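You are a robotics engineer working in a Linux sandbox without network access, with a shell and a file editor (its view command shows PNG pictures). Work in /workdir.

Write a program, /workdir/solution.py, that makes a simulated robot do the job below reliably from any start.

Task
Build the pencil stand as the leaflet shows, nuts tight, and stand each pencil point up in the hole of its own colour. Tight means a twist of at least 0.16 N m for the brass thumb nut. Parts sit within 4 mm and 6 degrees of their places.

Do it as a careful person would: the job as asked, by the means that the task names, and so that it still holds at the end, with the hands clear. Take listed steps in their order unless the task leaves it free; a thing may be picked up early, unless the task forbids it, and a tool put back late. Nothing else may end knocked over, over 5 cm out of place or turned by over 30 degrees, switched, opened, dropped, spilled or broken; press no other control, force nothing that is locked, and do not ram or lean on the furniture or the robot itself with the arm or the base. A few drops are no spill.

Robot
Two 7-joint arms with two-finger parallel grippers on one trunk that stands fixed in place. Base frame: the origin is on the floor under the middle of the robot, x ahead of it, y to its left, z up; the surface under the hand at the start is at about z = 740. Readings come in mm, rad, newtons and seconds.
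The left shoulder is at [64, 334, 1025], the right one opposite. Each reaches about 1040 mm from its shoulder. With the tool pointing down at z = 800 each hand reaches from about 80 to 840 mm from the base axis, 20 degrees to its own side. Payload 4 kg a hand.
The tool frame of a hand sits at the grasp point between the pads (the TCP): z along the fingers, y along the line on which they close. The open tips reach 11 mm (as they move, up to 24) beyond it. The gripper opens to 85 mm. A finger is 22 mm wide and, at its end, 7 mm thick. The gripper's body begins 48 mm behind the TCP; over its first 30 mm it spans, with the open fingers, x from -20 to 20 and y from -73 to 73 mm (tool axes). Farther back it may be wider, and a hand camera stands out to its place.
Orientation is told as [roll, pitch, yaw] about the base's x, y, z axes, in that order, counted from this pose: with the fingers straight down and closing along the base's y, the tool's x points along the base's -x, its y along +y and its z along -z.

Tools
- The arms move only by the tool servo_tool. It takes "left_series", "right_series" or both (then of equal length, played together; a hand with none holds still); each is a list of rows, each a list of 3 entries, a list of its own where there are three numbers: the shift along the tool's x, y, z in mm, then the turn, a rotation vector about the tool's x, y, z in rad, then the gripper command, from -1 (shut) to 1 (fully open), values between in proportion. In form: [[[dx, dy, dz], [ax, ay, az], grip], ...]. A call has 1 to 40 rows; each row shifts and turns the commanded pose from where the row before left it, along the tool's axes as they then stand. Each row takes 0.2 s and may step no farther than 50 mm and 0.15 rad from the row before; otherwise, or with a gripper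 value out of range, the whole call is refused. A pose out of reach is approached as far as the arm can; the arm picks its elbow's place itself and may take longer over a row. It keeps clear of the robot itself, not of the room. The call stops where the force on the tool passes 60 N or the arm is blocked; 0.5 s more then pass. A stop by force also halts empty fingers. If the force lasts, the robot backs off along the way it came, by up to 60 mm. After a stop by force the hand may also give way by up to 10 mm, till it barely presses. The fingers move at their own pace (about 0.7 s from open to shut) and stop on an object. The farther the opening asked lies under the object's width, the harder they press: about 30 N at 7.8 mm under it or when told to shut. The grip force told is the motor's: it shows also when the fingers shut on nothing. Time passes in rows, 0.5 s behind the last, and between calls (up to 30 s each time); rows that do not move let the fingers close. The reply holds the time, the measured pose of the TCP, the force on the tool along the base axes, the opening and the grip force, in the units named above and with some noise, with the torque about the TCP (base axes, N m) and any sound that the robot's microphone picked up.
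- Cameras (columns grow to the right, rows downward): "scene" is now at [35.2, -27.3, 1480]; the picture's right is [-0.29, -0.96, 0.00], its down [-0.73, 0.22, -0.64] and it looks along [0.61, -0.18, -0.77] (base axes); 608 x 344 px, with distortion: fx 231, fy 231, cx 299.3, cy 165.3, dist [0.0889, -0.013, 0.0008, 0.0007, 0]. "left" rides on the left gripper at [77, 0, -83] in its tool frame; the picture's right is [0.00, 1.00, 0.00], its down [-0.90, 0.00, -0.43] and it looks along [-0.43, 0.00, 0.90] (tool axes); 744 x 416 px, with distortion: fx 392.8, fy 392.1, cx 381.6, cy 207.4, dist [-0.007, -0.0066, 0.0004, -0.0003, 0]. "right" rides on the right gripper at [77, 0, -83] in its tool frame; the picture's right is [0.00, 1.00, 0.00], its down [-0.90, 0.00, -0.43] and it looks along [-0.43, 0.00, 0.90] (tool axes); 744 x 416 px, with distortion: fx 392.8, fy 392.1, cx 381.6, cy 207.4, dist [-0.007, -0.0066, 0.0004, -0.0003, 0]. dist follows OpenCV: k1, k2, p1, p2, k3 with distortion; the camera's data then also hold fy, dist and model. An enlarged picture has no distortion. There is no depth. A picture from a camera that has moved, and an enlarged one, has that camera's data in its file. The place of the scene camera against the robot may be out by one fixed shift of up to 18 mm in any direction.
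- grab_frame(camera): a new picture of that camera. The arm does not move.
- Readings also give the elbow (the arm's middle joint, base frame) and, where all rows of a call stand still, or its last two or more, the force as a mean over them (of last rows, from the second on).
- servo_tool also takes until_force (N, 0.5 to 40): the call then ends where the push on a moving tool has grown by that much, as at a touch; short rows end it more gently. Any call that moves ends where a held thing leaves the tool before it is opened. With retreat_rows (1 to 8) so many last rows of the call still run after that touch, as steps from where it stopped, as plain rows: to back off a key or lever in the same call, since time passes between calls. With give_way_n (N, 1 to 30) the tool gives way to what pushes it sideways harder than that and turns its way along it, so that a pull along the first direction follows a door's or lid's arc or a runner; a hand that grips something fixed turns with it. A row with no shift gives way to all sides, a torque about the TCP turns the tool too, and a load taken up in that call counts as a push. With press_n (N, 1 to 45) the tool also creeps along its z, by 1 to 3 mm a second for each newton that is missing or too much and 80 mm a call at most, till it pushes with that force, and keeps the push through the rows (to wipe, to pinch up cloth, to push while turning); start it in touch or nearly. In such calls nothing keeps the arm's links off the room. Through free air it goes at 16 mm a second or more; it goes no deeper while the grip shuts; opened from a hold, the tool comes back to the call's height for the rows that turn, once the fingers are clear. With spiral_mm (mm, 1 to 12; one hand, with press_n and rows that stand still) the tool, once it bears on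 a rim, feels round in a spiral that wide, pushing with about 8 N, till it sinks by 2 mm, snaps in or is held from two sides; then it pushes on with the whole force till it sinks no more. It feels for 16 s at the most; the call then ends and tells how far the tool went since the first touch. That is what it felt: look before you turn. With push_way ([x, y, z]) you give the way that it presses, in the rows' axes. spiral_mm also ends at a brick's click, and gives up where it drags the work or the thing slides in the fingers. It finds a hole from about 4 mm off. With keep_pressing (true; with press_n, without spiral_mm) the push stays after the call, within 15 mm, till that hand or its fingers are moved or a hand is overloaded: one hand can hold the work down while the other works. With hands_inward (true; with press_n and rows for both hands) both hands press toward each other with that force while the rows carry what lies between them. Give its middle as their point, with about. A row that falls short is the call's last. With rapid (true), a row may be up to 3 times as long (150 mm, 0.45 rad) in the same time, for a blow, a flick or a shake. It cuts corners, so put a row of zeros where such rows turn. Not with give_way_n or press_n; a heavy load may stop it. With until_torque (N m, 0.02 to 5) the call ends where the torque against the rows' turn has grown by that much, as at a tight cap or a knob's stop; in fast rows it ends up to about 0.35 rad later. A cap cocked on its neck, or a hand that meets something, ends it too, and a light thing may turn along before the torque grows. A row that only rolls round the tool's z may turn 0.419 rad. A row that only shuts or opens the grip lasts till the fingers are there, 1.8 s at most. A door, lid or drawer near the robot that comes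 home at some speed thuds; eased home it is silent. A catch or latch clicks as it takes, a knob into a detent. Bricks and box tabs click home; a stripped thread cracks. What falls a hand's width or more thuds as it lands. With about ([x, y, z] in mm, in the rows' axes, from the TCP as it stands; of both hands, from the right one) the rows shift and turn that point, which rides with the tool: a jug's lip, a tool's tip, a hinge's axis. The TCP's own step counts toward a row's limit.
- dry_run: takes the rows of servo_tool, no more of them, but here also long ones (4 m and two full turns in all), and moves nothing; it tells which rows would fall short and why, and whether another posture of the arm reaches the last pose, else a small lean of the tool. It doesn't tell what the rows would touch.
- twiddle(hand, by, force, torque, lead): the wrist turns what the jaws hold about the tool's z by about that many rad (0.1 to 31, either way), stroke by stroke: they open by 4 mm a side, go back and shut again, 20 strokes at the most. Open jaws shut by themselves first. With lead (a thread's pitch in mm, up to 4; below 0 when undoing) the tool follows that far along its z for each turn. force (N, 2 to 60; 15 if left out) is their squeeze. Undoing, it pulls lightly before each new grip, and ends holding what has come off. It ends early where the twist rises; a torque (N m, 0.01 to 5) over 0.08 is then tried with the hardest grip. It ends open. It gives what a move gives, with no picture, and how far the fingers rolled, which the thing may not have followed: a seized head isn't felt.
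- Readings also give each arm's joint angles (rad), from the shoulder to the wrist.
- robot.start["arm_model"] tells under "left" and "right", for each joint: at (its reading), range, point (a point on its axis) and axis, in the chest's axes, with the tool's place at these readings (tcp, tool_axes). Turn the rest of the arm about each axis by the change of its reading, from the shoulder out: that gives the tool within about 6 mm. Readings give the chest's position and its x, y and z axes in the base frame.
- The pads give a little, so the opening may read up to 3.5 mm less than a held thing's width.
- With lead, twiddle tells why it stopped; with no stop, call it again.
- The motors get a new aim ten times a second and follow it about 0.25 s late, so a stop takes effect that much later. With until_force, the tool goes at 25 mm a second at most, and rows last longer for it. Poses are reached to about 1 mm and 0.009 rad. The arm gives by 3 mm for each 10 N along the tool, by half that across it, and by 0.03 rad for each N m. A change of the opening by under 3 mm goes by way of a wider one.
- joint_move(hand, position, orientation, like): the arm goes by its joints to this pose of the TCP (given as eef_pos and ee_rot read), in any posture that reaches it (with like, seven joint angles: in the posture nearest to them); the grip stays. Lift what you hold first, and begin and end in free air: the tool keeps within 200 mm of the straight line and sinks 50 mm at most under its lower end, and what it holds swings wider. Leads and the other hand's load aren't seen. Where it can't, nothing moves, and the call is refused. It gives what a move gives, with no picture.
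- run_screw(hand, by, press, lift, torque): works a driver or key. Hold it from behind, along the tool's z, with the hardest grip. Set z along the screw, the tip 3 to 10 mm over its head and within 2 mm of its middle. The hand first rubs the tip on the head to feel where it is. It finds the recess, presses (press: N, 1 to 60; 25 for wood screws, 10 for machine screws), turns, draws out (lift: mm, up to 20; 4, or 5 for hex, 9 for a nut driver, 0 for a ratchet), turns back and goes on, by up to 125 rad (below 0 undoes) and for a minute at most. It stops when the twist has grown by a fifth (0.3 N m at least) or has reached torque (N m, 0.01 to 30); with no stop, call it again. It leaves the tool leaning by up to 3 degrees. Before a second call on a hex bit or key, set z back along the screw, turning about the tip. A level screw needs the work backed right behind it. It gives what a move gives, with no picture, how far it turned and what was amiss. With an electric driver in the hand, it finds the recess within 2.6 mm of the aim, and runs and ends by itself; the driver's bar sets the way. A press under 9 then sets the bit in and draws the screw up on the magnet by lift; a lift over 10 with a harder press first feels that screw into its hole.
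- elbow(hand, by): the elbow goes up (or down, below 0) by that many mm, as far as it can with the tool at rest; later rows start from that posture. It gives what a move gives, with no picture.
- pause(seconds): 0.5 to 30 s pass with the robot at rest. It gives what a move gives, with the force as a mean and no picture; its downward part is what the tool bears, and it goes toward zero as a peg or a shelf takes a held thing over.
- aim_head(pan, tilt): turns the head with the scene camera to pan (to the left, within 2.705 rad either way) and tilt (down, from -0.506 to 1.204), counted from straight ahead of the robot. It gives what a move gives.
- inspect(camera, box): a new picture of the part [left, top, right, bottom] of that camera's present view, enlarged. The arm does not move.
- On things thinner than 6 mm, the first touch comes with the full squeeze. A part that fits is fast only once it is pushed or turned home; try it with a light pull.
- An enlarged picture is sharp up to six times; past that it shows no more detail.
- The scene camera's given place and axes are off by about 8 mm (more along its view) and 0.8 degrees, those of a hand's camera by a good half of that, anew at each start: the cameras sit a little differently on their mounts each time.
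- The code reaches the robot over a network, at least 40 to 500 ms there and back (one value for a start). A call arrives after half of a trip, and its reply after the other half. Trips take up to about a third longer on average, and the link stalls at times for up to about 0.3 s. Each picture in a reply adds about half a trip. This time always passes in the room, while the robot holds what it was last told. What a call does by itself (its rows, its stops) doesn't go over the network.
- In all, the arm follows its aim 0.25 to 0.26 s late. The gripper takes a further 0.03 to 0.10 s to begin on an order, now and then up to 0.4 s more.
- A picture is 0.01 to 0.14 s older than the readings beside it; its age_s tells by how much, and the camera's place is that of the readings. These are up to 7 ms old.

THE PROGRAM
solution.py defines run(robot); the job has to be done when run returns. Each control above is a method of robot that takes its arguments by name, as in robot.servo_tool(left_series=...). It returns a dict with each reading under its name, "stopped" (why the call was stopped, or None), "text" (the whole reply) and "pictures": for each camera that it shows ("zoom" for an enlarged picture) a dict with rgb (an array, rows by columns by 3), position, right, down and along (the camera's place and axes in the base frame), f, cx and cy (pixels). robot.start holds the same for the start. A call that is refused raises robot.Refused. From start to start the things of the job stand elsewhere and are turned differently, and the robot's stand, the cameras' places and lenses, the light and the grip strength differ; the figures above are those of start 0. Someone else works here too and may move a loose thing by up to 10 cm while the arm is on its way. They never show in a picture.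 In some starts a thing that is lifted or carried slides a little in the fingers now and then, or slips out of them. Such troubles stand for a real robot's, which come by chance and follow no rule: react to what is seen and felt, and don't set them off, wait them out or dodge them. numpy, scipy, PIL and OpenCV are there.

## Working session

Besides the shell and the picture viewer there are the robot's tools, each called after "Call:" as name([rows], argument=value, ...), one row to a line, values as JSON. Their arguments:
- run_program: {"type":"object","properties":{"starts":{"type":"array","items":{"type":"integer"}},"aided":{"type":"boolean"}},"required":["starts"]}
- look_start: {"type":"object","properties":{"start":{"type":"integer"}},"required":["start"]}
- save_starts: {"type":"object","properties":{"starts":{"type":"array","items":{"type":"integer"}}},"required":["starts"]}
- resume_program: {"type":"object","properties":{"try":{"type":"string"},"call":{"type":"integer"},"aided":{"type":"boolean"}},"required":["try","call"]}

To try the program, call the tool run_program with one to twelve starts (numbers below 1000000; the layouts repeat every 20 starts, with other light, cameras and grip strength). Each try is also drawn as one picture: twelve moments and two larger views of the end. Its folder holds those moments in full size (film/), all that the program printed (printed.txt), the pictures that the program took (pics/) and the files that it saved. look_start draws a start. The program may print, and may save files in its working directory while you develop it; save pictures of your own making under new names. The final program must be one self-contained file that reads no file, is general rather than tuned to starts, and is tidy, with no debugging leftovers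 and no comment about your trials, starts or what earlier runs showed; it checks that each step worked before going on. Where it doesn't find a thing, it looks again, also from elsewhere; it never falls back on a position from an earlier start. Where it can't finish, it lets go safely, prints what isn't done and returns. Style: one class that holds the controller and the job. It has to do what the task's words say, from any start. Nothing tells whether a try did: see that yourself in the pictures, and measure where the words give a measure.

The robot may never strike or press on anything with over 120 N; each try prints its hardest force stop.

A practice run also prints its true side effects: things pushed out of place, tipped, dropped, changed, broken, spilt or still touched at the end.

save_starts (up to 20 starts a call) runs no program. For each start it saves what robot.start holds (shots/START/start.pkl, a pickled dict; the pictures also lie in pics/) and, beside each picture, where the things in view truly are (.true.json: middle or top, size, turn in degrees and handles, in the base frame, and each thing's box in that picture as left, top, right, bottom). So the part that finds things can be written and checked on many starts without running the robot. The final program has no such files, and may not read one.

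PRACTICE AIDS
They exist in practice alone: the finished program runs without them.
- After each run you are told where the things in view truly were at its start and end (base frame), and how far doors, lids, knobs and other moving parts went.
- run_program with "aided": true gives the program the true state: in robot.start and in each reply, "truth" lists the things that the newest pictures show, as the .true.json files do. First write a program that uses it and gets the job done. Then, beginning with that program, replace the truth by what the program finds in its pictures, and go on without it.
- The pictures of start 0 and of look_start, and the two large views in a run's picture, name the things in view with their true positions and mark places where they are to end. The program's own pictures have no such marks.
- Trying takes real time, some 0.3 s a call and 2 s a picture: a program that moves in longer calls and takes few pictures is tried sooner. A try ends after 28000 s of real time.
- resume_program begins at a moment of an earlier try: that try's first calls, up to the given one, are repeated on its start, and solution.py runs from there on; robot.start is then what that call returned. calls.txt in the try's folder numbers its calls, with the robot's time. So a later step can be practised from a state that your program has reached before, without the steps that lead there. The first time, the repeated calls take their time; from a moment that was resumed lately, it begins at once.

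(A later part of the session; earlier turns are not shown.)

```bash
cd /workdir && cat dev/p3_parts.py
```

```text
# Every part is a cylinder: its kind, its middle (at), and an axis toward the end that belongs on top.

def part_at(kind, at, axis=UP, **more):
    return Item(kind=kind, at=np.array(at[:3], float), axis=unit(axis), **more)


def end_of(part, side):
    return part.at + side * part.axis * LENGTH[part.kind] / 2


def underside(part):
    upright, collar = abs(part.axis[2]), NUT_COLLAR * (part.kind == "nut" and part.axis[2] > 0.95)
    return part.at[2] - collar - upright * LENGTH[part.kind] / 2 - math.sqrt(max(1 - upright ** 2, 0)) * RADIUS[part.kind]


def standing_on(kind, foot, **more):
    return part_at(kind, foot - underside(part_at(kind, np.zeros(3))) * UP, **more)


def carried(part, p, R):
    moved = altered(part, at=p + R @ part.at, axis=R @ part.axis)
    if part.kind == "ring":
        moved.red = R @ part.red
    return moved


def in_tool(part, p, R):
    return carried(part, -R.T @ p, R.T)


def across(axis):
    u = unit(np.cross(axis, [0.3, 0.5, 0.1]))
    return u, np.cross(axis, u)


def distance_to(part, points):
    along = (points - part.at) @ part.axis
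    side = np.linalg.norm(points - part.at - along[..., None] * part.axis, axis=-1) - RADIUS[part.kind]
    end = np.abs(along) - LENGTH[part.kind] / 2
    return np.hypot(np.maximum(side, 0), np.maximum(end, 0)) + np.minimum(np.maximum(side, end), 0)


def surface(part):
    radius, length = RADIUS[part.kind], LENGTH[part.kind]
    u, v = across(part.axis)
    hoops = [(radius, h) for h in np.linspace(-length / 2, length / 2, 2 + int(length / 7))]
    hoops += [(r, side * length / 2) for r in np.arange(radius - 7, 0, -7) for side in (-1, 1)]
    return np.vstack([part.at + h * part.axis + around(0, r, np.linspace(0, 2 * math.pi, 7 + int(r)))[:, :2] @ [u, v]
                      for r, h in hoops])


def silhouette(part, origin):
    """Points and tangents of a part's outline as seen from origin."""
    at, axis, radius, length = part.at, part.axis, RADIUS[part.kind], LENGTH[part.kind]
    height = (origin - at) @ axis
    u = unit(origin - at - height * axis)
    v = np.cross(axis, u)
    limb = math.acos(min(radius / max((origin - at) @ u, 1e-3), 0.99))
    steps = np.linspace(-0.95, 0.95, 24)[:, None]
    cone = PENCIL_CONE * (part.kind == "pencil")
    points, tangents = [], []
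    for side in (-1, 1):
        rim = radius * (math.cos(limb) * u + side * math.sin(limb) * v)
        points.append(at + rim + (steps * (length - cone) - cone) / 2 * axis)
        tangents.append(np.tile(side * axis, (len(steps), 1)))
        facing = side * height > length / 2
        angles = math.pi + steps * (math.pi - limb) if facing else steps * limb
        if side < 0 or not cone:
            points.append(end_of(part, side) + radius * (np.cos(angles) * u + np.sin(angles) * v))
            tangents.append((np.cos(angles) * v - np.sin(angles) * u) * (side if facing else -side))
    for side in (-1, 1) if cone else ():
        flank = cone * axis - side * radius * v
        points.append(end_of(part, 1) - (0.55 + 0.4 * steps[::3]) * flank)
        tangents.append(np.tile(side * unit(flank), (len(points[-1]), 1)))
    return np.vstack(points), np.vstack(tangents)


def looks_like(kind, colours):
    r, g, b = np.moveaxis(colours + 2.0, -1, 0)
    if kind == "nut":
        glare = (g > 185) & (g > 0.97 * r) & (g - b > 9)
        return glare | (g - b > 0.36 * r) & (g > 0.55 * r) & (g < 1.05 * r) & (r > 35)
    if kind == "spacer":
        return (r - g > 0.0014 * r * r - 0.02 * r) & (g > 0.48 * r) & (b - g < 0.06 * r) & (g - b < 4 + 0.6 * (r - g)) & (r < 140)
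    if kind == "cup":
        return (2 * g - r - b > 0.02 * g + 0.0018 * g * g) & (np.abs(b - 0.94 * g) < 0.2 * g + 2) & (r < 1.12 * g) & (g < 105)
    if kind == "board":
        return (r > 1.08 * g) & (r < 1.4 * g) & (g > 1.12 * b) & (g < 1.55 * b) & (r > 100)
    if kind == "leaflet":
        return (r > 0.97 * g) & (r < 1.18 * b) & (g > 95)
    if kind == "table":
        return (r > 0.8 * g) & (r < 0.97 * g) & (np.abs(b - g) < 0.09 * g) & (g > 75)
    return (r > 1.6 * g) & (np.abs(g - b) < 0.13 * r) & (r > 40)


def tidy(mask, close, least):
    """Fills gaps narrower than close and drops what is narrower than least (in pixels)."""
    mask = mask.astype(np.uint8)
    for operation, size in ((cv2.MORPH_CLOSE, close), (cv2.MORPH_OPEN, least)):
        mask = cv2.morphologyEx(mask, operation, cv2.getStructuringElement(cv2.MORPH_ELLIPSE, (int(size) | 1,) * 2))
    return mask


def mask_of(view, kind, least=9.0):
    scale = view.f / view.distance
    return tidy(looks_like(kind, balanced(view)), 3 * scale, least * scale)


def votes_for(views, kind, points, least=9.0, hidden=()):
    """For each point: in how many views it has the kind's colour, and in how many it shows at all."""
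    votes, shown = np.zeros((2,) + points.shape[:-1])
    for view in views:
        pixels = project(view, points)
        visible = shows(covered(view, hidden), pixels)
        votes += visible * sample(mask_of(view, kind, least), pixels)
        shown += visible
    return votes, shown


def lookalikes(kind, part):
    """What of a known part could pass for another of this kind: all of it, or some of the ring's painted fields."""
    if part.kind != "ring":
        return [surface(part) * 1.2 - part.at * 0.2] * (part.kind == kind)
    spread = np.radians([-19, 0, 19])
    return [np.vstack([around(end_of(part, 1), r, bearing(part.red) - k * math.pi / 6 + spread) for r in (41, 74)])
            for k, paint in enumerate(PAINTS.values()) if looks_like(kind, np.outer([0.6, 1], paint)).any()]


def behind(view, things, z):
    """The view without those of the things that rise above the height z."""
    return covered(view, [points[points[:, 2] > z - 4] for points in map(surface, things) if points[:, 2].max() > z])


def blobs(mask):
    labels, _ = ndimage.label(mask)
    return [labels == k for k in 1 + np.argsort(-np.bincount(labels.ravel())[1:])[:12]]


def fit_part(views, part, shift, tilt, reaches):
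    """The part moved onto the edges in the views, and the share of its outline that lies on them."""
    if part.kind == "ring":
        lean = swing(UP, part.axis)
        x, share = fit_wheel_edges(views, "ring", np.r_[end_of(part, 1), bearing(part.red @ turn(lean)), lean[:2]],
                                   np.r_[np.broadcast_to(shift, 3), 0.05, tilt, tilt], reaches=reaches)
        R = turn(np.r_[x[4:], 0])
        return altered(part, at=x[:3] - 4 * R[:, 2], axis=R[:, 2], red=R @ level(x[3])), share
    u, v = across(part.axis)

    def posed(x):
        return altered(part, at=x[:3], axis=unit(part.axis + x[3] * u + x[4] * v))

    def off_lacquer(inner, outer):
        painted = (np.arange(len(inner)) < 72)[:, None]
        return contrast(inner, outer) * (1 - 0.7 * painted) + 80 * painted * (
            colour_gap(outer, part.lacquer) - colour_gap(inner, part.lacquer))

    x, share = fit_outline(views, lambda x, view: silhouette(posed(x), eye(view)), np.r_[part.at, 0, 0],
                           np.r_[np.broadcast_to(shift, 3), tilt, tilt], reaches,
                           off_lacquer if part.kind == "pencil" else contrast)
    return posed(x), share


def turned_to_fit(views, base, parts):
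    """The base's pose, turned by whole pockets until the parts on it (in its own frame) are where they show."""
    def agreement(pose):
        return sum(fit_part(views, carried(part, pose[:3], turn(pose[3] * UP)), 0.3, 1e-3, (0.6,))[1] for part in parts)

    return max((base + [0, 0, 0, k * math.pi / 6] for k in range(12)), key=agreement)


def filled(view, part):
    """The share of the part's picture that has the part's colour."""
    pixels = project(view, surface(part) * 0.8 + part.at * 0.2)[None]
    visible = shows(view, pixels)
    return float((looks_like(part.kind, sample(balanced(view), pixels)) * visible).sum() / max(visible.sum(), 1))


def in_sight(view, part):
    return np.mean(shows(view, project(view, surface(part)))) > 0.8


def open_end_up(views, cup):
    """The cup with its axis toward the end that looks dark inside."""
    evidence = 0.0
    for view in views:
        facing = unit(eye(view) - cup.at) @ cup.axis
        side = math.copysign(1, facing)
        mouth = end_of(cup, side) + around(0, 10, np.arange(12))[:, :2] @ across(cup.axis)
        colours = sample(balanced(view), project(view, mouth)[None])
        evidence += facing * (np.mean(looks_like("cup", colours) & (colours[..., 1] < 45)) - 0.4)
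    return part_at("cup", cup.at, cup.axis * math.copysign(1, evidence))


def collar_down(views, nut):
    """The nut with its axis away from the face that shows the collar."""
    def support(axis):
        on_edge, shown = 0.0, 1.0
        for view, (radius, height) in product(views, ((7.0, -9.0), (3.3, -9.0), (3.3, 5.1))):
            points, tangents = [flat[:, :2] @ across(axis) for flat in circles(np.zeros(3), radius, 36)]
            points += nut.at + height * axis
            free = distance_to(nut, points + np.arange(25)[:, None, None] * unit(eye(view) - nut.at)).min(0) > 0
            *_, edges, visible = find_edges(view, points, tangents, 0.8, lambda a, b: contrast(a, b) / 2)
            on_edge, shown = on_edge + edges @ free, shown + np.sum(visible * free)
        return on_edge / shown + 0.05 * axis[2]

    return altered(nut, axis=max(nut.axis, -nut.axis, key=support))


def fit_ring(views, wheel):
    """The ring, level or not, whose painted fields lie as the views show them near the wheel's pose, with a score."""
    fields = np.vstack([around(0, r, wheel[3] + np.radians(np.arange(10, -350, -10))) for r in (47, 66)])
    paints = np.tile(np.repeat(list(PAINTS.values()), 3, 0), (2, 1))
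    random, mean = np.random.default_rng(0), np.r_[wheel[:3], 0, 0, 0]
    spread = np.diag([15, 15, 20, 0.25, 0.25, 0.1]) ** 2
    for _ in range(20):
        poses, cost = random.multivariate_normal(mean, spread, 1000), 0.0
        points = poses[:, None, :3] + fields @ Rotation.from_rotvec(-poses[:, 3:]).as_matrix()
        for view in views:
            pixels = project(view, points)
            gaps = np.minimum(colour_gap(sample(view.image, pixels) * view.camera.gain, paints), 0.6)
            cost += np.where(shows(view, pixels), gaps, 0.36).mean(1) / len(views)
        best = poses[cost.argsort()[:40]]
        mean, spread = best.mean(0), 0.3 * spread + np.cov(best.T)
    R = turn(mean[3:])
    ring, share = fit_part(views, part_at("ring", mean[:3] - 4 * R[:, 2], R[:, 2], red=R @ level(wheel[3])), 4, 0.1, (4, 2, 1, 0.6))
    return altered(ring, score=share * (cost.min() < 0.33))


def find_ring(views, centre, half):
    """The ring in a list, if the views show it within half (mm) of centre or above that."""
    for rise in (0, 55):
        sightings = [(*find_wheel(view, "ring", centre + rise * UP, half), view) for view in views]
        for _, wheel, best in sorted(sightings, key=itemgetter(0))[:-3:-1]:
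            ring = fit_ring([v for v in views if v is best or in_sight(v, part_at("ring", wheel))], wheel)
            if ring.score > 0.3:
                return [ring]
    return []


def find_parts(views, kind, centre, half, known=()):
    """The parts of a kind on which the views agree, best first, leaving out what lies in known parts."""
    if kind == "ring":
        return find_ring(views, np.r_[centre[:2], max(centre[2], TABLE + 24)], half)
    layers = np.arange(TABLE + 3, TABLE + 130, 5.0)
    grid = floor_plan(np.r_[centre[:2], 0], half, 5.0)[None] + layers[:, None, None, None] * UP
    votes, shown = votes_for(views, kind, grid, hidden=[patch for part in known for patch in lookalikes(kind, part)])
    solid = (votes >= 2) & (votes > 0.55 * shown)
    for part in known:
        solid[solid] = distance_to(part, grid[solid]) > 5
    found = []
    for blob in blobs(solid):
        points, weights = grid[blob], (votes[blob] / shown[blob]) ** 4
        if len(points) * 125 < 0.25 * math.pi * RADIUS[kind] ** 2 * LENGTH[kind]:
            break
        middle = np.average(points, 0, weights)
        axes = [level(rad(a)) for a in range(0, 180, 45)] if kind == "nut" else \
            [np.linalg.eigh(np.cov(points.T, aweights=weights))[1][:, 2]]
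        guesses = [part_at(kind, middle, axis) for axis in [UP] + axes]
        guesses += [standing_on(kind, np.r_[middle[:2], floor]) for floor in (TABLE, TABLE + 8)]
        near = [v for v in views if in_sight(v, part_at(kind, middle))]
        if len(near) < 2:
            continue
        fits = [fit_part(near, guess, 10, 0.3, (RADIUS[kind] / 2, 3, 1.5, 1)) for guess in guesses]
        part, share = max(fits, key=lambda fit: fit[1] * (1 + 0.2 * abs(fit[0].axis[2])))
        part.axis = part.axis * math.copysign(1, part.axis[2])
        part = open_end_up(near, part) if kind == "cup" else part
        part.score = share * np.mean([filled(v, part) for v in near])
        borne = underside(part) < TABLE + 40 or any(distance_to(other, part.at) < LENGTH[kind] for other in known)
        if borne and part.score > 0.1 and all(distance_to(other, part.at) > 2 for other in [*known, *found]):
            found.append(part)
    return sorted(found, key=lambda part: -part.score)


def find_flat(views, kind, z, centre, half):
    """Points of the largest level patch of the kind's colour."""
    grid = floor_plan(np.r_[centre[:2], z], half, 4.0)
    votes, shown = votes_for(views, kind, grid, 3.0)
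    patch = blobs(tidy((votes >= 1) & (votes > 0.55 * shown), 7, 7))
    if not patch:
        return np.zeros((0, 3))
    outline = cv2.boxPoints(cv2.minAreaRect(cv2.findNonZero(patch[0].astype(np.uint8))))
    return grid[cv2.fillConvexPoly(np.zeros(votes.shape, np.uint8), np.int32(np.round(outline)), 1) > 0]


def find_leaflet(views, base):
    """Points on the leaflet, which leans back from its foot."""
    grid = floor_plan(np.array([850, -150, TABLE + 2]), (200, 500), 5.0)
    votes, shown = votes_for(views, "leaflet", grid, 6.0)
    patch = blobs(tidy((votes >= 2) & (votes > 0.7 * shown) & (distance_to(base, grid) > 25), 3, 5))
    if not patch:
        return np.zeros((0, 3))
    foot = np.array([row[mask][0] for row, mask in zip(grid, patch[0]) if mask.any()])[::2]
    return np.vstack([foot + h * np.array([0.4, 0, 1]) for h in range(0, 300, 12)])
```

```bash
cd /workdir && cat dev/p3b_pencils.py dev/p4_plan.py
```

```text
# Pencils. The axis of a pencil runs toward its point.

def find_bars(view, centre, half):
    """Level bars about as wide and as long as a pencil, best first."""
    grid = floor_plan(centre, norm(np.broadcast_to(half, 2)), 1.5)
    pixels = project(view, grid)
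    shown = shows(view, pixels) * np.all(np.abs(grid - centre)[..., :2] < half, -1)
    plan = np.dstack([sample(balanced(view), pixels), shown]).astype(np.float32)
    size, middle = plan.shape[1::-1], (len(plan) - 1) / 2
    peaks = []
    for angle in range(0, 180, 3):
        turned = cv2.blur(cv2.warpAffine(plan, cv2.getRotationMatrix2D((middle, middle), angle, 1), size), (21, 3))
        near, far = [np.sqrt(cv2.transform(cv2.pow(np.roll(turned, -k, 0) - turned, 2), np.float32([[1, 1, 1, 0]])))
                     for k in (5, 10)]
        ridge = np.maximum(np.minimum(near, np.roll(near, 5, 0)) - 0.4 * np.roll(far, 5, 0), 0) * (turned[..., 3] > 0.9)
        score = cv2.blur(ridge / (ridge + 12), (101, 1))
        for row, column in np.argwhere((score > 0.3) & (score == cv2.dilate(score, np.ones((9, 61))))):
            along = level(rad(angle))
            at = centre + 1.5 * ((column - middle) * along + (row - middle) * np.cross(UP, along))
            peaks.append(part_at("pencil", at, along, score=score[row, column]))
    bars = []
    for bar in sorted(peaks, key=lambda bar: -bar.score):
        if all(abs(bar.axis @ other.axis) < 0.9 or distance_to(other, bar.at) > 4 for other in bars):
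            bars.append(bar)
    return bars[:24]


def colours_along(view, pencil, places, width=2.4):
    """The pencil's colour, less its shine, at these places (mm from its middle), and whether the view shows them."""
    side = width * unit(np.cross(pencil.axis, eye(view) - pencil.at))
    pixels = project(view, pencil.at + places[:, None, None] * pencil.axis + np.outer(np.linspace(-1, 1, 5), side))
    return np.percentile(sample(balanced(view), pixels), 35, axis=1), shows(view, pixels).all(1)


def lacquer_of(views, pencil):
    colours = np.vstack([colours[shown] for colours, shown in (colours_along(v, pencil, np.arange(-65.0, 65)) for v in views)])
    return np.median(colours, 0) if len(colours) else np.zeros(3)


def colour_gap(a, b, brightness=0.4):
    """How much two colours differ, counting their brightness only in part."""
    d = np.log(np.add(a, 35) / np.add(b, 35))
    return np.linalg.norm(d - (1 - brightness) * d.mean(-1, keepdims=True), axis=-1)


def fit_ends(views, pencil, slide):
    """The pencil slid (by up to slide mm) and turned so that its paint ends and its bare wood lie as seen."""
    places, s = np.arange(-95.0 - slide, 96 + slide), np.arange(-95, 96)

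    def likeness(colour, width, brightness, tolerance):
        seen = [colours_along(view, pencil, places, width) for view in views]
        total = sum(shown * np.clip(1.5 - colour_gap(colours, colour, brightness) / tolerance, 0, 1) for colours, shown in seen)
        return (total + 0.04) / (sum(shown for _, shown in seen) + 0.1)

    painted, wooden = likeness(pencil.lacquer, 2.2, 0.3, 0.26), likeness(WOOD, 1.4, 0.15, 0.17)
    ends = np.select([s < -87, s < -80, s < 68, s < 75, s < 82], [-1, 1, 0, 1, -1]) / 15
    cone = np.select([s < -88, s < 76, s < 81], [-0.5 / 7, 0, 1 / 5]) - 0.1 * (np.abs(s - 87) < 3)
    scores = np.array([np.correlate(painted, ends[::way]) + np.correlate(wooden, cone[::way]) for way in (1, -1)]) / 2
    back, k = np.unravel_index(scores.argmax(), scores.shape)
    return altered(pencil, at=pencil.at + (k - slide) * pencil.axis, axis=(1 - 2 * back) * pencil.axis), scores.max()


def raised_to_fit(views, bar):
    """The bar, found in the first view, with its ends moved along that view's rays to where the others show it."""
    heights = TABLE + np.arange(4.0, 55, 2.0)
    butts, tips = [np.array([at_height(views[0], project(views[0], end_of(bar, side)), z) for z in heights]) for side in (-1, 1)]
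    s = np.linspace(0.15, 0.85, 30)[:, None]
    lines = butts[:, None, None] * (1 - s) + tips[None, :, None] * s
    score = -0.003 * np.abs(heights[:, None] - heights) - 0.0005 * (heights[:, None] + heights)
    for view in views[1:]:
        side = unit(np.cross(bar.axis, eye(view) - bar.at))
        for offset, sign in ((-6.5, 1), (-2.3, -1), (2.3, -1), (6.5, 1)):
            colours = sample(balanced(view), project(view, lines + offset * side))
            score += sign * np.minimum(colour_gap(colours, bar.lacquer), 0.5).mean(-1)
    i, j = np.unravel_index(score.argmax(), score.shape)
    return altered(bar, at=(butts[i] + tips[j]) / 2, axis=unit(tips[j] - butts[i]))


def fit_pencil(views, pencil, shift, tilt, *slides):
    """The pencil moved onto its edges and ends, with a score for how well the views bear it out."""
    for slide in slides:
        pencil = fit_part(views, altered(pencil, lacquer=lacquer_of(views, pencil)), shift, tilt, (3, 1.5))[0]
        pencil, ends = fit_ends(views, pencil, slide)
    pencil, share = fit_part(views, altered(pencil, lacquer=lacquer_of(views, pencil)), shift, tilt, (1.5, 1))
    return altered(pencil, score=share * ends * (ends > 0.55 or not looks_like("tray", pencil.lacquer)))


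def at_rest(pencil):
    """A nearly level pencil, laid exactly on the table, the board or the tray's ribs, whichever is nearest."""
    height = min(TABLE + np.array([3.8, 11.8, 20.0]), key=lambda z: abs(pencil.at[2] - 1.5 - z))
    if abs(pencil.axis[2]) > 0.035 or abs(pencil.at[2] - 1.5 - height) > 3.5:
        return pencil
    return altered(pencil, at=np.r_[pencil.at[:2], height], axis=level(bearing(pencil.axis)))


def find_pencils(views, centre, half):
    """The lying pencils that the views show within half (mm) of centre, best first."""
    pencils = []
    for view in views:
        others = [other for other in views if other is not view]
        for bar in find_bars(view, np.r_[centre[:2], TABLE + 12], half):
            if any(norm(project(view, bar.at) - pixels) < 4 for p in pencils if p.score > 0.6
                   for pixels in project(view, p.at + np.outer(np.arange(-40, 40), p.axis))):
                continue
            bar = fit_pencil([view], bar, (4, 4, 0.01), 0.04, 35)
            pencils.append(fit_pencil(views, raised_to_fit([view] + others, bar), 4, 0.04, 20))
    found = []
    for pencil in sorted(pencils, key=lambda pencil: -pencil.score):
        if pencil.score > 0.2 and all(distance_to(other, pencil.at) > 2 or abs(other.axis @ pencil.axis) < 0.9 for other in found):
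            found.append(at_rest(pencil))
    return found


def name_pencils(pencils, colours, known):
    """Gives each of the colours to the pencil that matches it best, if any does; known ones keep theirs."""
    def mismatch(pencil, colour):
        stayed = any(other.colour == colour and norm(other.at - pencil.at) < 8 for other in known)
        return colour_gap(pencil.lacquer, LACQUERS[colour]) - 0.3 * pencil.score - 0.2 * stayed

    cost = np.minimum(np.reshape([mismatch(p, c) for p in pencils for c in colours], (len(pencils), len(colours))), 0.2)
    return [altered(pencils[i], colour=colours[j]) for i, j in zip(*linear_sum_assignment(cost)) if cost[i, j] < 0.2]


def butt_beyond(view, pencil):
    """How far the pencil's flanks run on past the place of its butt."""
    beyond = np.arange(-45.0, 30)
    line = end_of(pencil, -1) - np.outer(beyond, pencil.axis)
    side = unit(np.cross(pencil.axis, eye(view) - pencil.at))
    strips = sample(balanced(view), project(view, line + np.multiply.outer([-5.5, -2.5, 5.5, 2.5], side)[:, None]))
    flanks = contrast(*strips[:2]) + contrast(*strips[2:])
    return beyond[np.cumsum(np.minimum(flanks / np.median(flanks[:30] + 1), 1) - 0.5).argmax()]


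def fit_in_jaws(view, pencil, p, R):
    """The pencil that a hand at this pose holds, slid and swung between its pads onto the edges in the view."""
    def posed(x):
        return carried(pencil, np.array([x[0], 0, x[1]]), turn([0, x[2], 0]))

    def fitted(guess, *reaches):
        return fit_outline([view], lambda x, _: silhouette(carried(posed(x), p, R), eye(view)), guess, (3, 3, 0.04), reaches)

    x, _ = max((fitted([0, 0, angle], 5, 3, 1.5) for angle in np.linspace(-0.21, 0.21, 7)),
               key=lambda fit: fit[1] - abs(fit[0][2]))
    x, share = max((fitted([x[0], slide, x[2]], 2, 1) for slide in (0, x[1] + butt_beyond(view, carried(posed(x), p, R)))),
                   key=lambda fit: fit[1] + 0.002 * fit[0][1])
    return posed(x), share

# The shape of a hand, and room for it.

def fingertip(gap):
    return 24.2 - 57.15 + math.sqrt(57.15 ** 2 - (gap / 2 - 5.5) ** 2)


def hand_boxes(gap):
    """Middles and half sizes of boxes, in the tool's frame, that hold the hand at this opening."""
    t, h = fingertip(gap), gap / 2
    finger = [(-11, 11, h, h + 7, t - 8, t), (-11, 11, h, h + 14, t - 40, t - 7),
              (-19, 19, h + 4, h + 26, t - 50, t - 37), (-19, 19, h + 4, h + 40, t - 64, t - 43),
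              (-20, 20, 12, min(h + 56, 74), t - 90, t - 52)]
    boxes = [(a, b, *sorted((side * c, side * d)), e, f) for a, b, c, d, e, f in finger for side in (-1, 1)]
    boxes += [(-20, 20, -45, 45, -80, -48), (-20, 20, -74, 74, -90, -60), (-38, 38, -45, 45, -140, -78),
              (-54, 99, -19, 19, -165, -79), (-50, 50, -50, 50, -370, -130)]
    boxes = np.reshape(boxes, (-1, 3, 2))
    return boxes.mean(2), np.diff(boxes)[..., 0] / 2


def hand_points(p, R, gap):
    """Points all over a hand."""
    lattice = np.array(list(product((-1, 0, 1), (-1, 0, 1), np.linspace(-1, 1, 5))))
    return p + np.vstack([middle + half * lattice for middle, half in zip(*hand_boxes(gap))]) @ R.T


def clearance(points, p, R, gap, held=None):
    """The least distance of the points from the hand and from what it holds."""
    q = (points - p) @ R
    q = q[(np.abs(q[:, :2]).max(1) < 190) & (q[:, 2] < 200)]
    if not len(q):
        return 50.0
    middles, halves = hand_boxes(gap)
    out = np.abs(q[:, None] - middles) - halves
    least = (np.linalg.norm(np.maximum(out, 0), axis=-1) + np.minimum(out.max(-1), 0)).min()
    return min(least, distance_to(held, q).min() if held else 50.0, 50.0)


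def lowest(p, R, gap):
    middles, halves = hand_boxes(gap)
    return p[2] + (middles @ R[2] - halves @ np.abs(R[2])).min()


def grips_on(part):
    """Ways to grip a part near its top: a cost, the tool's pose, and the part with its axis toward that top."""
    tip = fingertip(WIDTH[part.kind])
    if part.kind == "ring":
        for heading, lean, side, down in product(range(0, 360, 10), (0, 10), (-1, 1), (2.8, 1.2)):
            R = turn(swing(UP, part.axis)) @ tool_axes(rad(heading), rad(lean))
            pinch = part.at + 44 * side * R[:, 1] + (11 * math.sin(rad(lean)) - down) * part.axis
            yield 3 * lean - 30 * down, pinch - tip * R[:, 2], R, part
        return
    down, bites = {"spacer": (12, (12, 6)), "nut": (5, (4, 2, 0)), "cup": (5, (6, 3))}[part.kind]
    if part.axis[2] < 0.995 and part.kind != "nut":
        down, bites = 16, (10, 7, 4, 2)
    asides = (0, -4, 4, -8, 8) if part.kind == "nut" and part.axis[2] < 0.5 else (0,)
    for side in (1, -1) if part.kind == "spacer" and part.axis[2] < 0.5 else (1,):
        top = altered(part, axis=side * part.axis)
        for heading, lean in product(range(0, 360, 15), range(-60, 61, 5)):
            R = tool_axes(bearing(top.axis) + rad(heading), rad(lean))
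            skew = math.acos(np.clip(-R[:, 2] @ top.axis, -1, 1))
            if abs(R[:, 1] @ top.axis) < 0.1 and (skew < rad(141) or part.kind == "nut"):
                R = turn(swing(R[:, 1], unit(R[:, 1] - top.axis * (R[:, 1] @ top.axis)))) @ R
                for bite, aside in product(bites, asides):
                    cost = 50 * (skew if top.axis[2] > -0.5 else math.pi - skew) + 3 * (bites[0] - bite + abs(aside))
                    yield cost, end_of(top, 1) - down * top.axis + R @ [aside, 0, bite - tip], R, top


def poses_for(held, goal):
    """The tool's poses that put what it holds at the goal."""
    closing, side = unit([0, 1, 0] - held.axis[1] * held.axis), unit(np.cross(goal.axis, [1e-3, 0, 1]))
    R = np.c_[goal.axis, side, np.cross(goal.axis, side)] @ [held.axis, closing, np.cross(held.axis, closing)]
    spins = [bearing(goal.red) - bearing(R @ held.red)] if goal.kind == "ring" else np.radians(range(0, 360, 10))
    return [(goal.at - Q @ held.at, Q) for Q in (turn(goal.axis * spin) @ R for spin in spins)]
```

```bash
cd /workdir && cat dev/p5_job.py
```

```text
class PencilStand:
    """Drives the two arms and builds the stand. A step that goes wrong raises RuntimeError."""

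    def __init__(self, robot):
        self.robot, self.now = robot, robot.start
        model = robot.start["arm_model"]
        self.shoulder = {h: np.r_[model[h]["point"][0][:2], model[h]["point"][1][2]] + robot.start["chest position"]
                         for h in HANDS}
        self.lens = {h: robot.start["pictures"][h] for h in HANDS}
        self.gap = dict.fromkeys(HANDS, 85.0)
        self.held = dict.fromkeys(HANDS)
        self.cameras = {h: plain_camera() for h in HANDS}
        self.aim = {h: self.pose(h) for h in HANDS}
        self.base = np.array([600, -100, BASE_TOP, 0])
        self.built = [part_at("base", self.base[:3] - 13 * UP)]
        self.built += [part_at("stud", foot + 33 * UP) for foot in studs_of(self.base)]
        self.loose, self.ghosts, self.missed, self.doubted = [], [], [], np.zeros(3)
        self.board = self.tray = self.leaflet = self.felt = self.not_bare = np.zeros((0, 3))

    # Moving

    def pose(self, hand):
        R = Rotation.from_euler("xyz", self.now[hand + "_ee_rot"]).as_matrix() @ np.diag([-1.0, 1.0, -1.0])
        return self.now[hand + "_eef_pos"] + self.cameras[hand].bias, R

    def load(self, hand):
        """What the hand holds, in the base frame."""
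        return carried(self.held[hand], *self.pose(hand))

    def steps(self, hand, waypoints, stride=48.0):
        """Poses one row apart through the waypoints, rolling the way that the last joint allows."""
        p0, R0 = self.aim[hand]
        roll = roll_of(self.shoulder[hand], p0, R0)
        if abs(roll) > rad(150):
            roll = math.copysign(roll, self.now[hand + "_joint angles"][6] * (1 if hand == "left" else -1))
        path = []
        for p1, R1 in waypoints:
            tilt = swing(R0[:, 2], R1[:, 2])
            change = roll_of(self.shoulder[hand], p1, R1) - roll
            twist = change + wrap(turn_of((turn(tilt) @ R0).T @ R1)[2] - change)
            n = math.ceil(max(norm(tilt) / 0.14, norm(p1 - p0) / stride, 1))
            spare = max(abs(twist) - math.sqrt((0.145 * n) ** 2 - norm(tilt) ** 2), 0) * np.sign(twist)
            count = math.ceil(abs(spare) / 0.41)
            path += [(p0, R0 @ turn([0, 0, spare * (k + 1) / count])) for k in range(count)]
            path += [(p0 + (p1 - p0) * s, turn(tilt * s) @ R0 @ turn([0, 0, spare + (twist - spare) * s]))
                     for s in np.r_[1:n + 1, n] / n]
            p0, R0, roll = p1, R1, roll + change
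        return path[:-1]

    def play(self, paths, **options):
        """Runs the hands along their paths; returns why they stopped early, or None."""
        count, stop = max(map(len, paths.values())), None
        for first in range(0, count, 40):
            poses = {hand: [self.aim[hand]] + [path[min(k, len(path) - 1)] for k in range(first, min(first + 40, count))]
                     for hand, path in paths.items()}
            self.now = self.robot.servo_tool(**options, **{hand + "_series": [
                [(R.T @ (q - p)).round(3).tolist(), turn_of(R.T @ Q).round(6).tolist(), self.gap[hand] / 42.5 - 1]
                for (p, R), (q, Q) in zip(rows, rows[1:])] for hand, rows in poses.items()})
            self.aim.update({hand: rows[-1] for hand, rows in poses.items()})
            stop = self.now["stopped"] or next((key for key in self.now if "out of reach" in key), None)
            if stop:
                break
        for hand in paths:
            (p, R), (q, Q) = self.aim[hand], self.pose(hand)
            off = turn_of(Q @ R.T)
            log("      miss", q - p, off * 1000)
            if stop or "press_n" in options or norm(q - p) > 4 or norm(off) > 0.02:
                self.aim[hand] = q, Q
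            else:
                self.aim[hand] = p + (q - p) * (0.8 if count > 6 else 0.4), turn(0.3 * off) @ R
        for hand, held in self.held.items():
            if held and (self.now[hand + "_grip_width"] < 0.8 * WIDTH[held.kind] - 3.5
                         or f"({hand} hand): the held thing left" in (stop or "")):
                self.held[hand] = None
                self.grip(hand, WIDTH[held.kind] + 8)
                raise RuntimeError(f"the {held.kind} slipped out of the {hand} hand")
        return stop

    def move(self, hand, *waypoints, stride=48.0):
        stop = self.play({hand: self.steps(hand, waypoints, stride)})
        if stop:
            raise RuntimeError(f"the {hand} hand was stopped: {stop}")

    def shift(self, hand, by, stride=25.0):
        p, R = self.aim[hand]
        self.move(hand, (p + by, R), stride=stride)

    def feel(self, hand, by, force, stride=5.0):
        """Shifts the hand until it touches something; tells whether it did."""
        p, R = self.aim[hand]
        return bool(self.play({hand: self.steps(hand, [(p + by, R)], stride)}, until_force=force))

    def settle(self, hand, p, R, tip=(0, 0, 0)):
        """Moves to the pose, again if the point tip of the tool's frame has missed its place."""
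        for _ in range(3):
            self.move(hand, (p, R), stride=25.0)
            q, Q = self.pose(hand)
            if norm(p + R @ tip - q - Q @ tip) < 1.3:
                break

    def grip(self, hand, gap):
        self.gap[hand] = gap
        self.play({hand: [self.aim[hand]]})
        return self.now[hand + "_grip_width"]

    def withdraw(self, hand, gap, back=30.0):
        """Opens the fingers to gap and draws them back."""
        self.held[hand] = None
        self.grip(hand, gap)
        self.shift(hand, -back * self.aim[hand][1][:, 2], min(back / 2, 40))

    def obstacles(self, but=None):
        return np.vstack([self.leaflet, self.felt] + [surface(part) for part in self.loose + self.built if part is not but])

    def ground(self):
        return np.vstack([self.board, self.tray])

    def room(self, hand, p, R, points):
        """The least distance of the hand at this pose, and of its load, from the points and the table."""
        held = self.held[hand]
        gap = WIDTH[held.kind] if held else self.gap[hand]
        low = min(lowest(p, R, gap), underside(carried(held, p, R)) if held else 1e3)
        return min(clearance(points, p, R, gap, held), low - TABLE, 20 + 5 * leeway(self.shoulder[hand], p, R))

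    def route(self, hand, p, R, vias=()):
        """A path to the pose, no higher than it needs to be to keep clear of everything."""
        other = HANDS[hand == "left"]
        points = np.vstack([self.obstacles(), self.ground()[::3], hand_points(*self.pose(other), self.gap[other])])
        p0, R0 = self.aim[hand]
        enough = min(18, self.room(hand, p0, R0, points), self.room(hand, p, R, points)) - 1

        def raised(q, Q, z):
            q = np.r_[q[:2], z]
            while leeway(self.shoulder[hand], q, Q) < 2 and wrist_distance(self.shoulder[hand], q, Q) > 450:
                q[:2] += 4 * unit((self.shoulder[hand] - q + WRIST * Q[:, 2])[:2])
            return q, Q

        inward = (p0 + p) / 2 + 130 * unit(self.shoulder[hand] - (p0 + p) / 2)
        best = -math.inf, None
        for rise in (0, 25, 50, 80, 120, 170, 230):
            z = min(max(p0[2], p[2]) + rise, 1150)
            for via in ([], *vias, [inward]):
                way = [raised(p0, R0, z)] * bool(z > p0[2] + 1) + [raised(q, R, z) for q in via]
                way += [raised(p, R, z)] * bool(z > p[2] + 1) + [(p, R)]
                least = 18
                for pose in self.steps(hand, way, 20.0):
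                    least = min(least, self.room(hand, *pose, points))
                    if least <= best[0]:
                        break
                if least >= enough:
                    return self.steps(hand, way)
                best = max(best, (least, way), key=itemgetter(0))
        if best[0] < min(2, enough):
            raise RuntimeError(f"no free way for the {hand} hand")
        return self.steps(hand, best[1])

    def travel(self, vias=(), **poses):
        stop = self.play({hand: self.route(hand, *pose, vias) for hand, pose in poses.items()})
        if stop:
            self.missed += poses.values()
            raise RuntimeError(f"a hand was stopped on its way: {stop}")

    def reaches(self, hand, p, R, margin):
        """Whether the pose is within easy reach, and not near one that a hand has failed to get to."""
        return reach(self.shoulder[hand], p, R) > margin and all(norm(p - q) > 60 or norm(R - Q) > 0.5 for q, Q in self.missed)

    def swing_to(self, hand, p, R, joints):
        """Lifts the hand high, and takes it by its joints to the pose, in a posture near these angles."""
        p0, R0 = self.aim[hand]
        back = p0 - 50 * R0[:, 2]
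        high = np.r_[back[:2], max(back[2], 1100)]
        angles = Rotation.from_matrix(R @ np.diag([-1.0, 1.0, -1.0])).as_euler("xyz")
        for way in ([back, high], [high + 60 * unit((p - high) * [1, 1, 0])], [high + 50 * UP]):
            self.play({hand: self.steps(hand, [(q, R0) for q in way])})
            with suppress(self.robot.Refused):
                self.now = self.robot.joint_move(hand=hand, position=p.tolist(), orientation=angles.tolist(), like=joints)
                self.aim[hand] = self.pose(hand)
                return
        raise RuntimeError(f"the {hand} arm found no way into another posture")

    def flipped(self, hand):
        """Whether the arm leans backward or its wrist is bent up."""
        joints = self.now[hand + "_joint angles"]
        return joints[1] < 0 or joints[5] < 0

    def park(self, hand):
        """Takes the hand aside, with its elbow up and its wrist bent down."""
        side = 1 if hand == "left" else -1
        p, R = np.array([500, side * 550, 1060.0]), tool_axes(rad(-side * 10), rad(5))
        if not self.flipped(hand):
            with suppress(RuntimeError):
                return self.travel(**{hand: (p, R)})
        self.swing_to(hand, p, R, [-0.4, 0.45, 0, 1.3, 0, 1.3, 0])

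    # Looking

    def viewpoint(self, hand, target, heading, slant, distance, spins, past=np.zeros((0, 3))):
        """A free pose whose camera sees the target along about this heading and slant, past these points if it can."""
        options, shoulder = [], self.shoulder[hand]
        for h, s, d, spin in product(range(-90, 91, 15), (0, -10, 10), (0, 60, 130), spins):
            R = tool_axes(heading + rad(h), rad(slant + s + 19.5)) @ turn(SIGHTLINE * rad(spin))
            p = target - R @ (CAMERA_AT + (distance + d) * SIGHTLINE)
            if self.reaches(hand, p, R, 10):
                cost = abs(h) + 2 * abs(s) + 0.3 * d + 15 * abs(math.sin(rad(spin))) + strain(shoulder, p, R)
                hidden = np.any(np.linalg.norm(np.cross(past - target, R @ SIGHTLINE), axis=1) < 18)
                options.append((cost + 100 * hidden, p, R))
        points = self.obstacles()
        for _, p, R in sorted(options, key=itemgetter(0)):
            if self.room(hand, p, R, points) > 19:
                return p, R
        raise RuntimeError("no place to look from")

    def look(self, hand, target, radius=1e3):
        """A picture from the hand's camera, enlarged to show radius (mm) around the target."""
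        lens = self.lens[hand]
        p, R = self.pose(hand)
        q = (R.T @ (target - p) - CAMERA_AT) @ CAMERA_AXES
        size = np.array(lens["rgb"].shape[1::-1])
        half = size / size[1] * np.clip(lens["f"] * (radius + 10) / max(q[2], 50), 40, size[1] / 2)
        middle = np.clip([lens["cx"], lens["cy"]] + lens["f"] * q[:2] / max(q[2], 50), half, size - half)
        reply = self.robot.inspect(camera=hand, box=[int(x) for x in np.r_[middle - half, middle + half]])
        return make_view(reply["pictures"]["zoom"], self.cameras[hand], norm(q), self.now[hand + "_grip_width"])

    def look_from(self, hand, target, radius, *angles, spins=range(0, 360, 45), **more):
        """One picture for each (heading from the arm's own, slant, distance)."""
        views = []
        for heading, slant, distance in angles:
            heading = bearing(target - self.shoulder[hand]) + rad(heading)
            self.travel(**{hand: self.viewpoint(hand, target, heading, slant, distance, spins, **more)})
            views.append(self.look(hand, target, radius))
        return views

    def overview(self, swerve):
        """Slanting pictures of the whole work from both hands."""
        views = []
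        for x, y, heading, slant in ((430, 130, 100, 25), (560, 130, 75, 32), (660, 130, 15, 20)):
            targets = {"left": np.array([x, y - 70, TABLE]), "right": np.array([x, -y - 70, TABLE])}
            self.travel(**{h: self.viewpoint(h, targets[h], rad(side * heading + swerve), slant, 450, (0, 45, -45))
                           for h, side in zip(HANDS, (-1, 1))})
            views += [self.look(h, targets[h]) for h in HANDS]
        return views

    def calibrate(self):
        """Finds the base, and sets the colours and true places of both hand cameras by it."""
        self.cameras = {h: plain_camera() for h in HANDS}
        self.travel(left=(np.array([480, 200, 1060.0]), tool_axes(rad(-15))),
                    right=(np.array([500, -430, 1060.0]), tool_axes(0)))
        for swerve in SWERVES:
            views = self.overview(swerve)
            for camera in self.cameras.values():
                camera.gain = TABLE_COLOUR / np.mean([table_colour(v) for v in views if v.camera is camera], 0)
            score, base = max((find_wheel(v, "base", [600, -100, BASE_TOP], (250, 400)) for v in views[1::2]),
                              key=itemgetter(0))
            if score > 0.45:
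                break
        else:
            raise RuntimeError("the base is not to be seen")
        self.set_base(base)
        self.leaflet = find_leaflet(views, self.built[0])
        self.park("left")
        close = self.look_from("right", base[:3], 72, (90, 22, 250), (-90, 22, 250), spins=[0])
        outward = bearing(base[:3] - self.shoulder["right"])
        for side in (1, -1):
            beside = base[:3] + 100 * level(outward + side * rad(100))
            self.travel(right=self.viewpoint("right", beside, outward + math.pi, 20, 300, [180]))
            close.append(self.look("right", base[:3], 72))
        base, share = fit_camera(close, base)
        if share < 0.6:
            raise RuntimeError("the base does not show clearly")
        self.set_base(turned_to_fit(close, base, self.on_base()[1:]))
        self.park("right")
        close = self.look_from("left", base[:3], 72, (45, 30, 320), (-45, 30, 280), spins=[0])
        close += [v for v in views[::2] if in_sight(v, self.built[0])]
        self.cameras["left"].bias += (base - fit_camera(close, base, known=True)[0])[:3]
        self.park("left")
        return views

    def on_base(self):
        """What is built so far, in the base's own frame."""
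        return [in_tool(part, self.base[:3], turn(self.base[3] * UP)) for part in self.built]

    def set_base(self, base):
        self.built = [carried(part, base[:3], turn(base[3] * UP)) for part in self.on_base()]
        self.base = base

    def wheel(self):
        """The kind and pose of the stand's topmost wheel."""
        for part in self.built:
            if part.kind == "ring":
                return "ring", np.r_[end_of(part, 1), bearing(part.red)]
        return "base", self.base

    def unhidden(self, view, shift=0.0):
        """The view without the things that stand in front of the stand's wheel."""
        things = [altered(part, at=part.at + shift) for part in self.built if part.kind in ("nut", "cup", "pencil")]
        things += [self.load("right")] if self.held["right"] else []
        return behind(view, things, self.wheel()[1][2])

    def check_stand(self):
        """Corrects the stand's place by a picture from where the right hand is; tells whether that was enough."""
        kind, wheel = self.wheel()
        view = self.unhidden(self.look("right", wheel[:3], 85))
        seen, share = fit_wheel_edges([view], kind, wheel, (3, 3, 0.01, 0.05), reaches=(3, 2, 1, 0.6))
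        log("STAND", share, (seen - wheel) * [1, 1, 1, 57])
        if share < 0.3:
            self.find_stand()
        else:
            self.set_base(self.base + seen - wheel)
        return share >= 0.3

    def find_stand(self):
        """Finds the stand anew, near where it was."""
        kind, wheel = self.wheel()
        seen = wheel
        for radius, half, distance in ((190, 130, 340), (80, 12, 260)):
            views = self.look_from("right", seen[:3], radius, (70, 25, distance), (-70, 25, distance))
            score, seen = max((find_wheel(v, kind, seen[:3], half) for v in views), key=itemgetter(0))
        views = [self.unhidden(view, seen[:3] - wheel[:3]) for view in views]
        seen, share = fit_wheel_edges(views, kind, seen, (3, 3, 0.01, 0.05), reaches=(2, 1, 0.6))
        log("FOUND STAND", score, share, seen)
        if share < 0.3:
            raise RuntimeError("the stand is not to be seen")
        self.set_base(turned_to_fit(views, seen, self.on_base()[1:]) if kind == "base" else self.base + seen - wheel)

    def take_stock(self, views):
        """Lists the loose parts and the low things that the fingers must not land on."""
        centre, half = np.array([600, -130, 0]), (270, 420)
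        listed, self.loose = self.loose, []
        for kind, total in (("ring", 1), ("cup", 1), ("spacer", 3), ("nut", 3)):
            if self.count(kind) < total:
                found = find_parts(views, kind, centre, half, self.built + self.loose + self.ghosts)
                found += [altered(part, score=0.28) for part in listed
                          if part.kind == kind and all(distance_to(other, part.at) > 10 for other in found)]
                self.loose += sorted(found, key=lambda part: -part.score)[:total - self.count(kind)]
        self.tray = find_flat(views, "tray", TABLE + 16, centre - [0, 300, 0], (300, 400))
        self.board = find_flat(views, "board", TABLE + 8, centre, (300, 500))
        table = floor_plan(centre + TABLE * UP, (380, 560), 10.0)
        self.not_bare = table[tidy(votes_for(views, "table", table)[0], 3, 1) == 0]

    def count(self, kind):
        return sum(part.kind == kind for part in self.built)

    def forget(self, part):
        self.loose = [other for other in self.loose if other is not part]

    def examine(self, part):
        """Finds the loose part's exact pose in three close pictures."""
        kind, others = part.kind, [other for other in self.loose + self.built if other is not part]
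        size, top = math.hypot(RADIUS[kind], LENGTH[kind] / 2), surface(part)[:, 2].max() + 6
        points = self.obstacles(but=part)
        views = self.look_from("right", part.at, size + 20, (65, 40, 240), (0, 30, 240), (-65, 40, 240),
                               past=points[points[:, 2] > top])
        views = [behind(view, others, top) for view in views]
        guesses = sorted(find_parts(views, kind, part.at, size + 20, others), key=lambda other: norm(other.at - part.at))
        found, share = max((fit_part(views, guess, 3, 0.1, (3, 2, 1, 0.6)) for guess in guesses[:1] + [part]),
                           key=lambda fit: fit[1] + 0.1 * (fit[0].axis @ (guesses or [part])[0].axis > 0))
        if abs(found.axis[2]) > math.cos(rad(1.5 if kind == "ring" else 4)):
            found, share = fit_part(views, altered(found, axis=UP * np.sign(found.axis[2])), 2, 1e-4, (1, 0.6))
        if share < 0.4 or (not guesses if kind == "ring" else max(filled(view, found) for view in views) < 0.3):
            log("REFUTED", found, share, guesses, [filled(view, found) for view in views])
            self.forget(part)
            self.ghosts.append(part)
            raise RuntimeError(f"the {kind} is not where it was")
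        found = collar_down(views, found) if kind == "nut" else found
        log("EXAMINED", found, share, underside(found), [filled(view, found) for view in views])
        sink = min(underside(found) - self.floor() - np.array([0, 8]), key=abs)
        vars(part).update(vars(found), at=found.at - sink * UP * (abs(sink) < 3))

    def floor(self):
        return self.base[2] - LENGTH["base"]

    def scan(self, centre, distance, swerve):
        """Two pictures of a patch of the table, from its left and from its right, at the same brightness."""
        views, heading = [], np.clip(90 + (520 - centre[0]) / 4, 60, 130)
        for side in (1, -1):
            self.travel(right=self.viewpoint("right", centre - [15, 0, 0], rad(side * heading + swerve), 22, distance, [side * heading]))
            if self.gap["right"] < 85:
                self.grip("right", 85.0)
            views.append(self.look("right", centre))
            views[-1].image *= np.clip(TABLE_COLOUR.mean() / (table_colour(views[-1]) * views[-1].camera.gain).mean(), 0.75, 1.3)
        return views

    def patches(self, near, swerve):
        """The middles and pictures of patch after patch of the table, from near outward."""
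        centres = [np.array([x, y, TABLE]) for x in (350, 550, 720) for y in (-620, -400, -180, 40, 250)]
        for centre in sorted(centres, key=lambda centre: norm(centre - near)):
            try:
                yield centre, self.scan(centre, 440, swerve)
            except RuntimeError:
                self.park("right")

    def search(self, kind, near, swerve):
        """Looks the table over for a part of this kind, and lists it."""
        for centre, views in self.patches(near, swerve):
            for part in find_parts(views, kind, centre, 200, self.loose + self.built)[:2]:
                self.loose.append(part)
                with suppress(RuntimeError):
                    return self.examine(part)
                self.forget(part)
```

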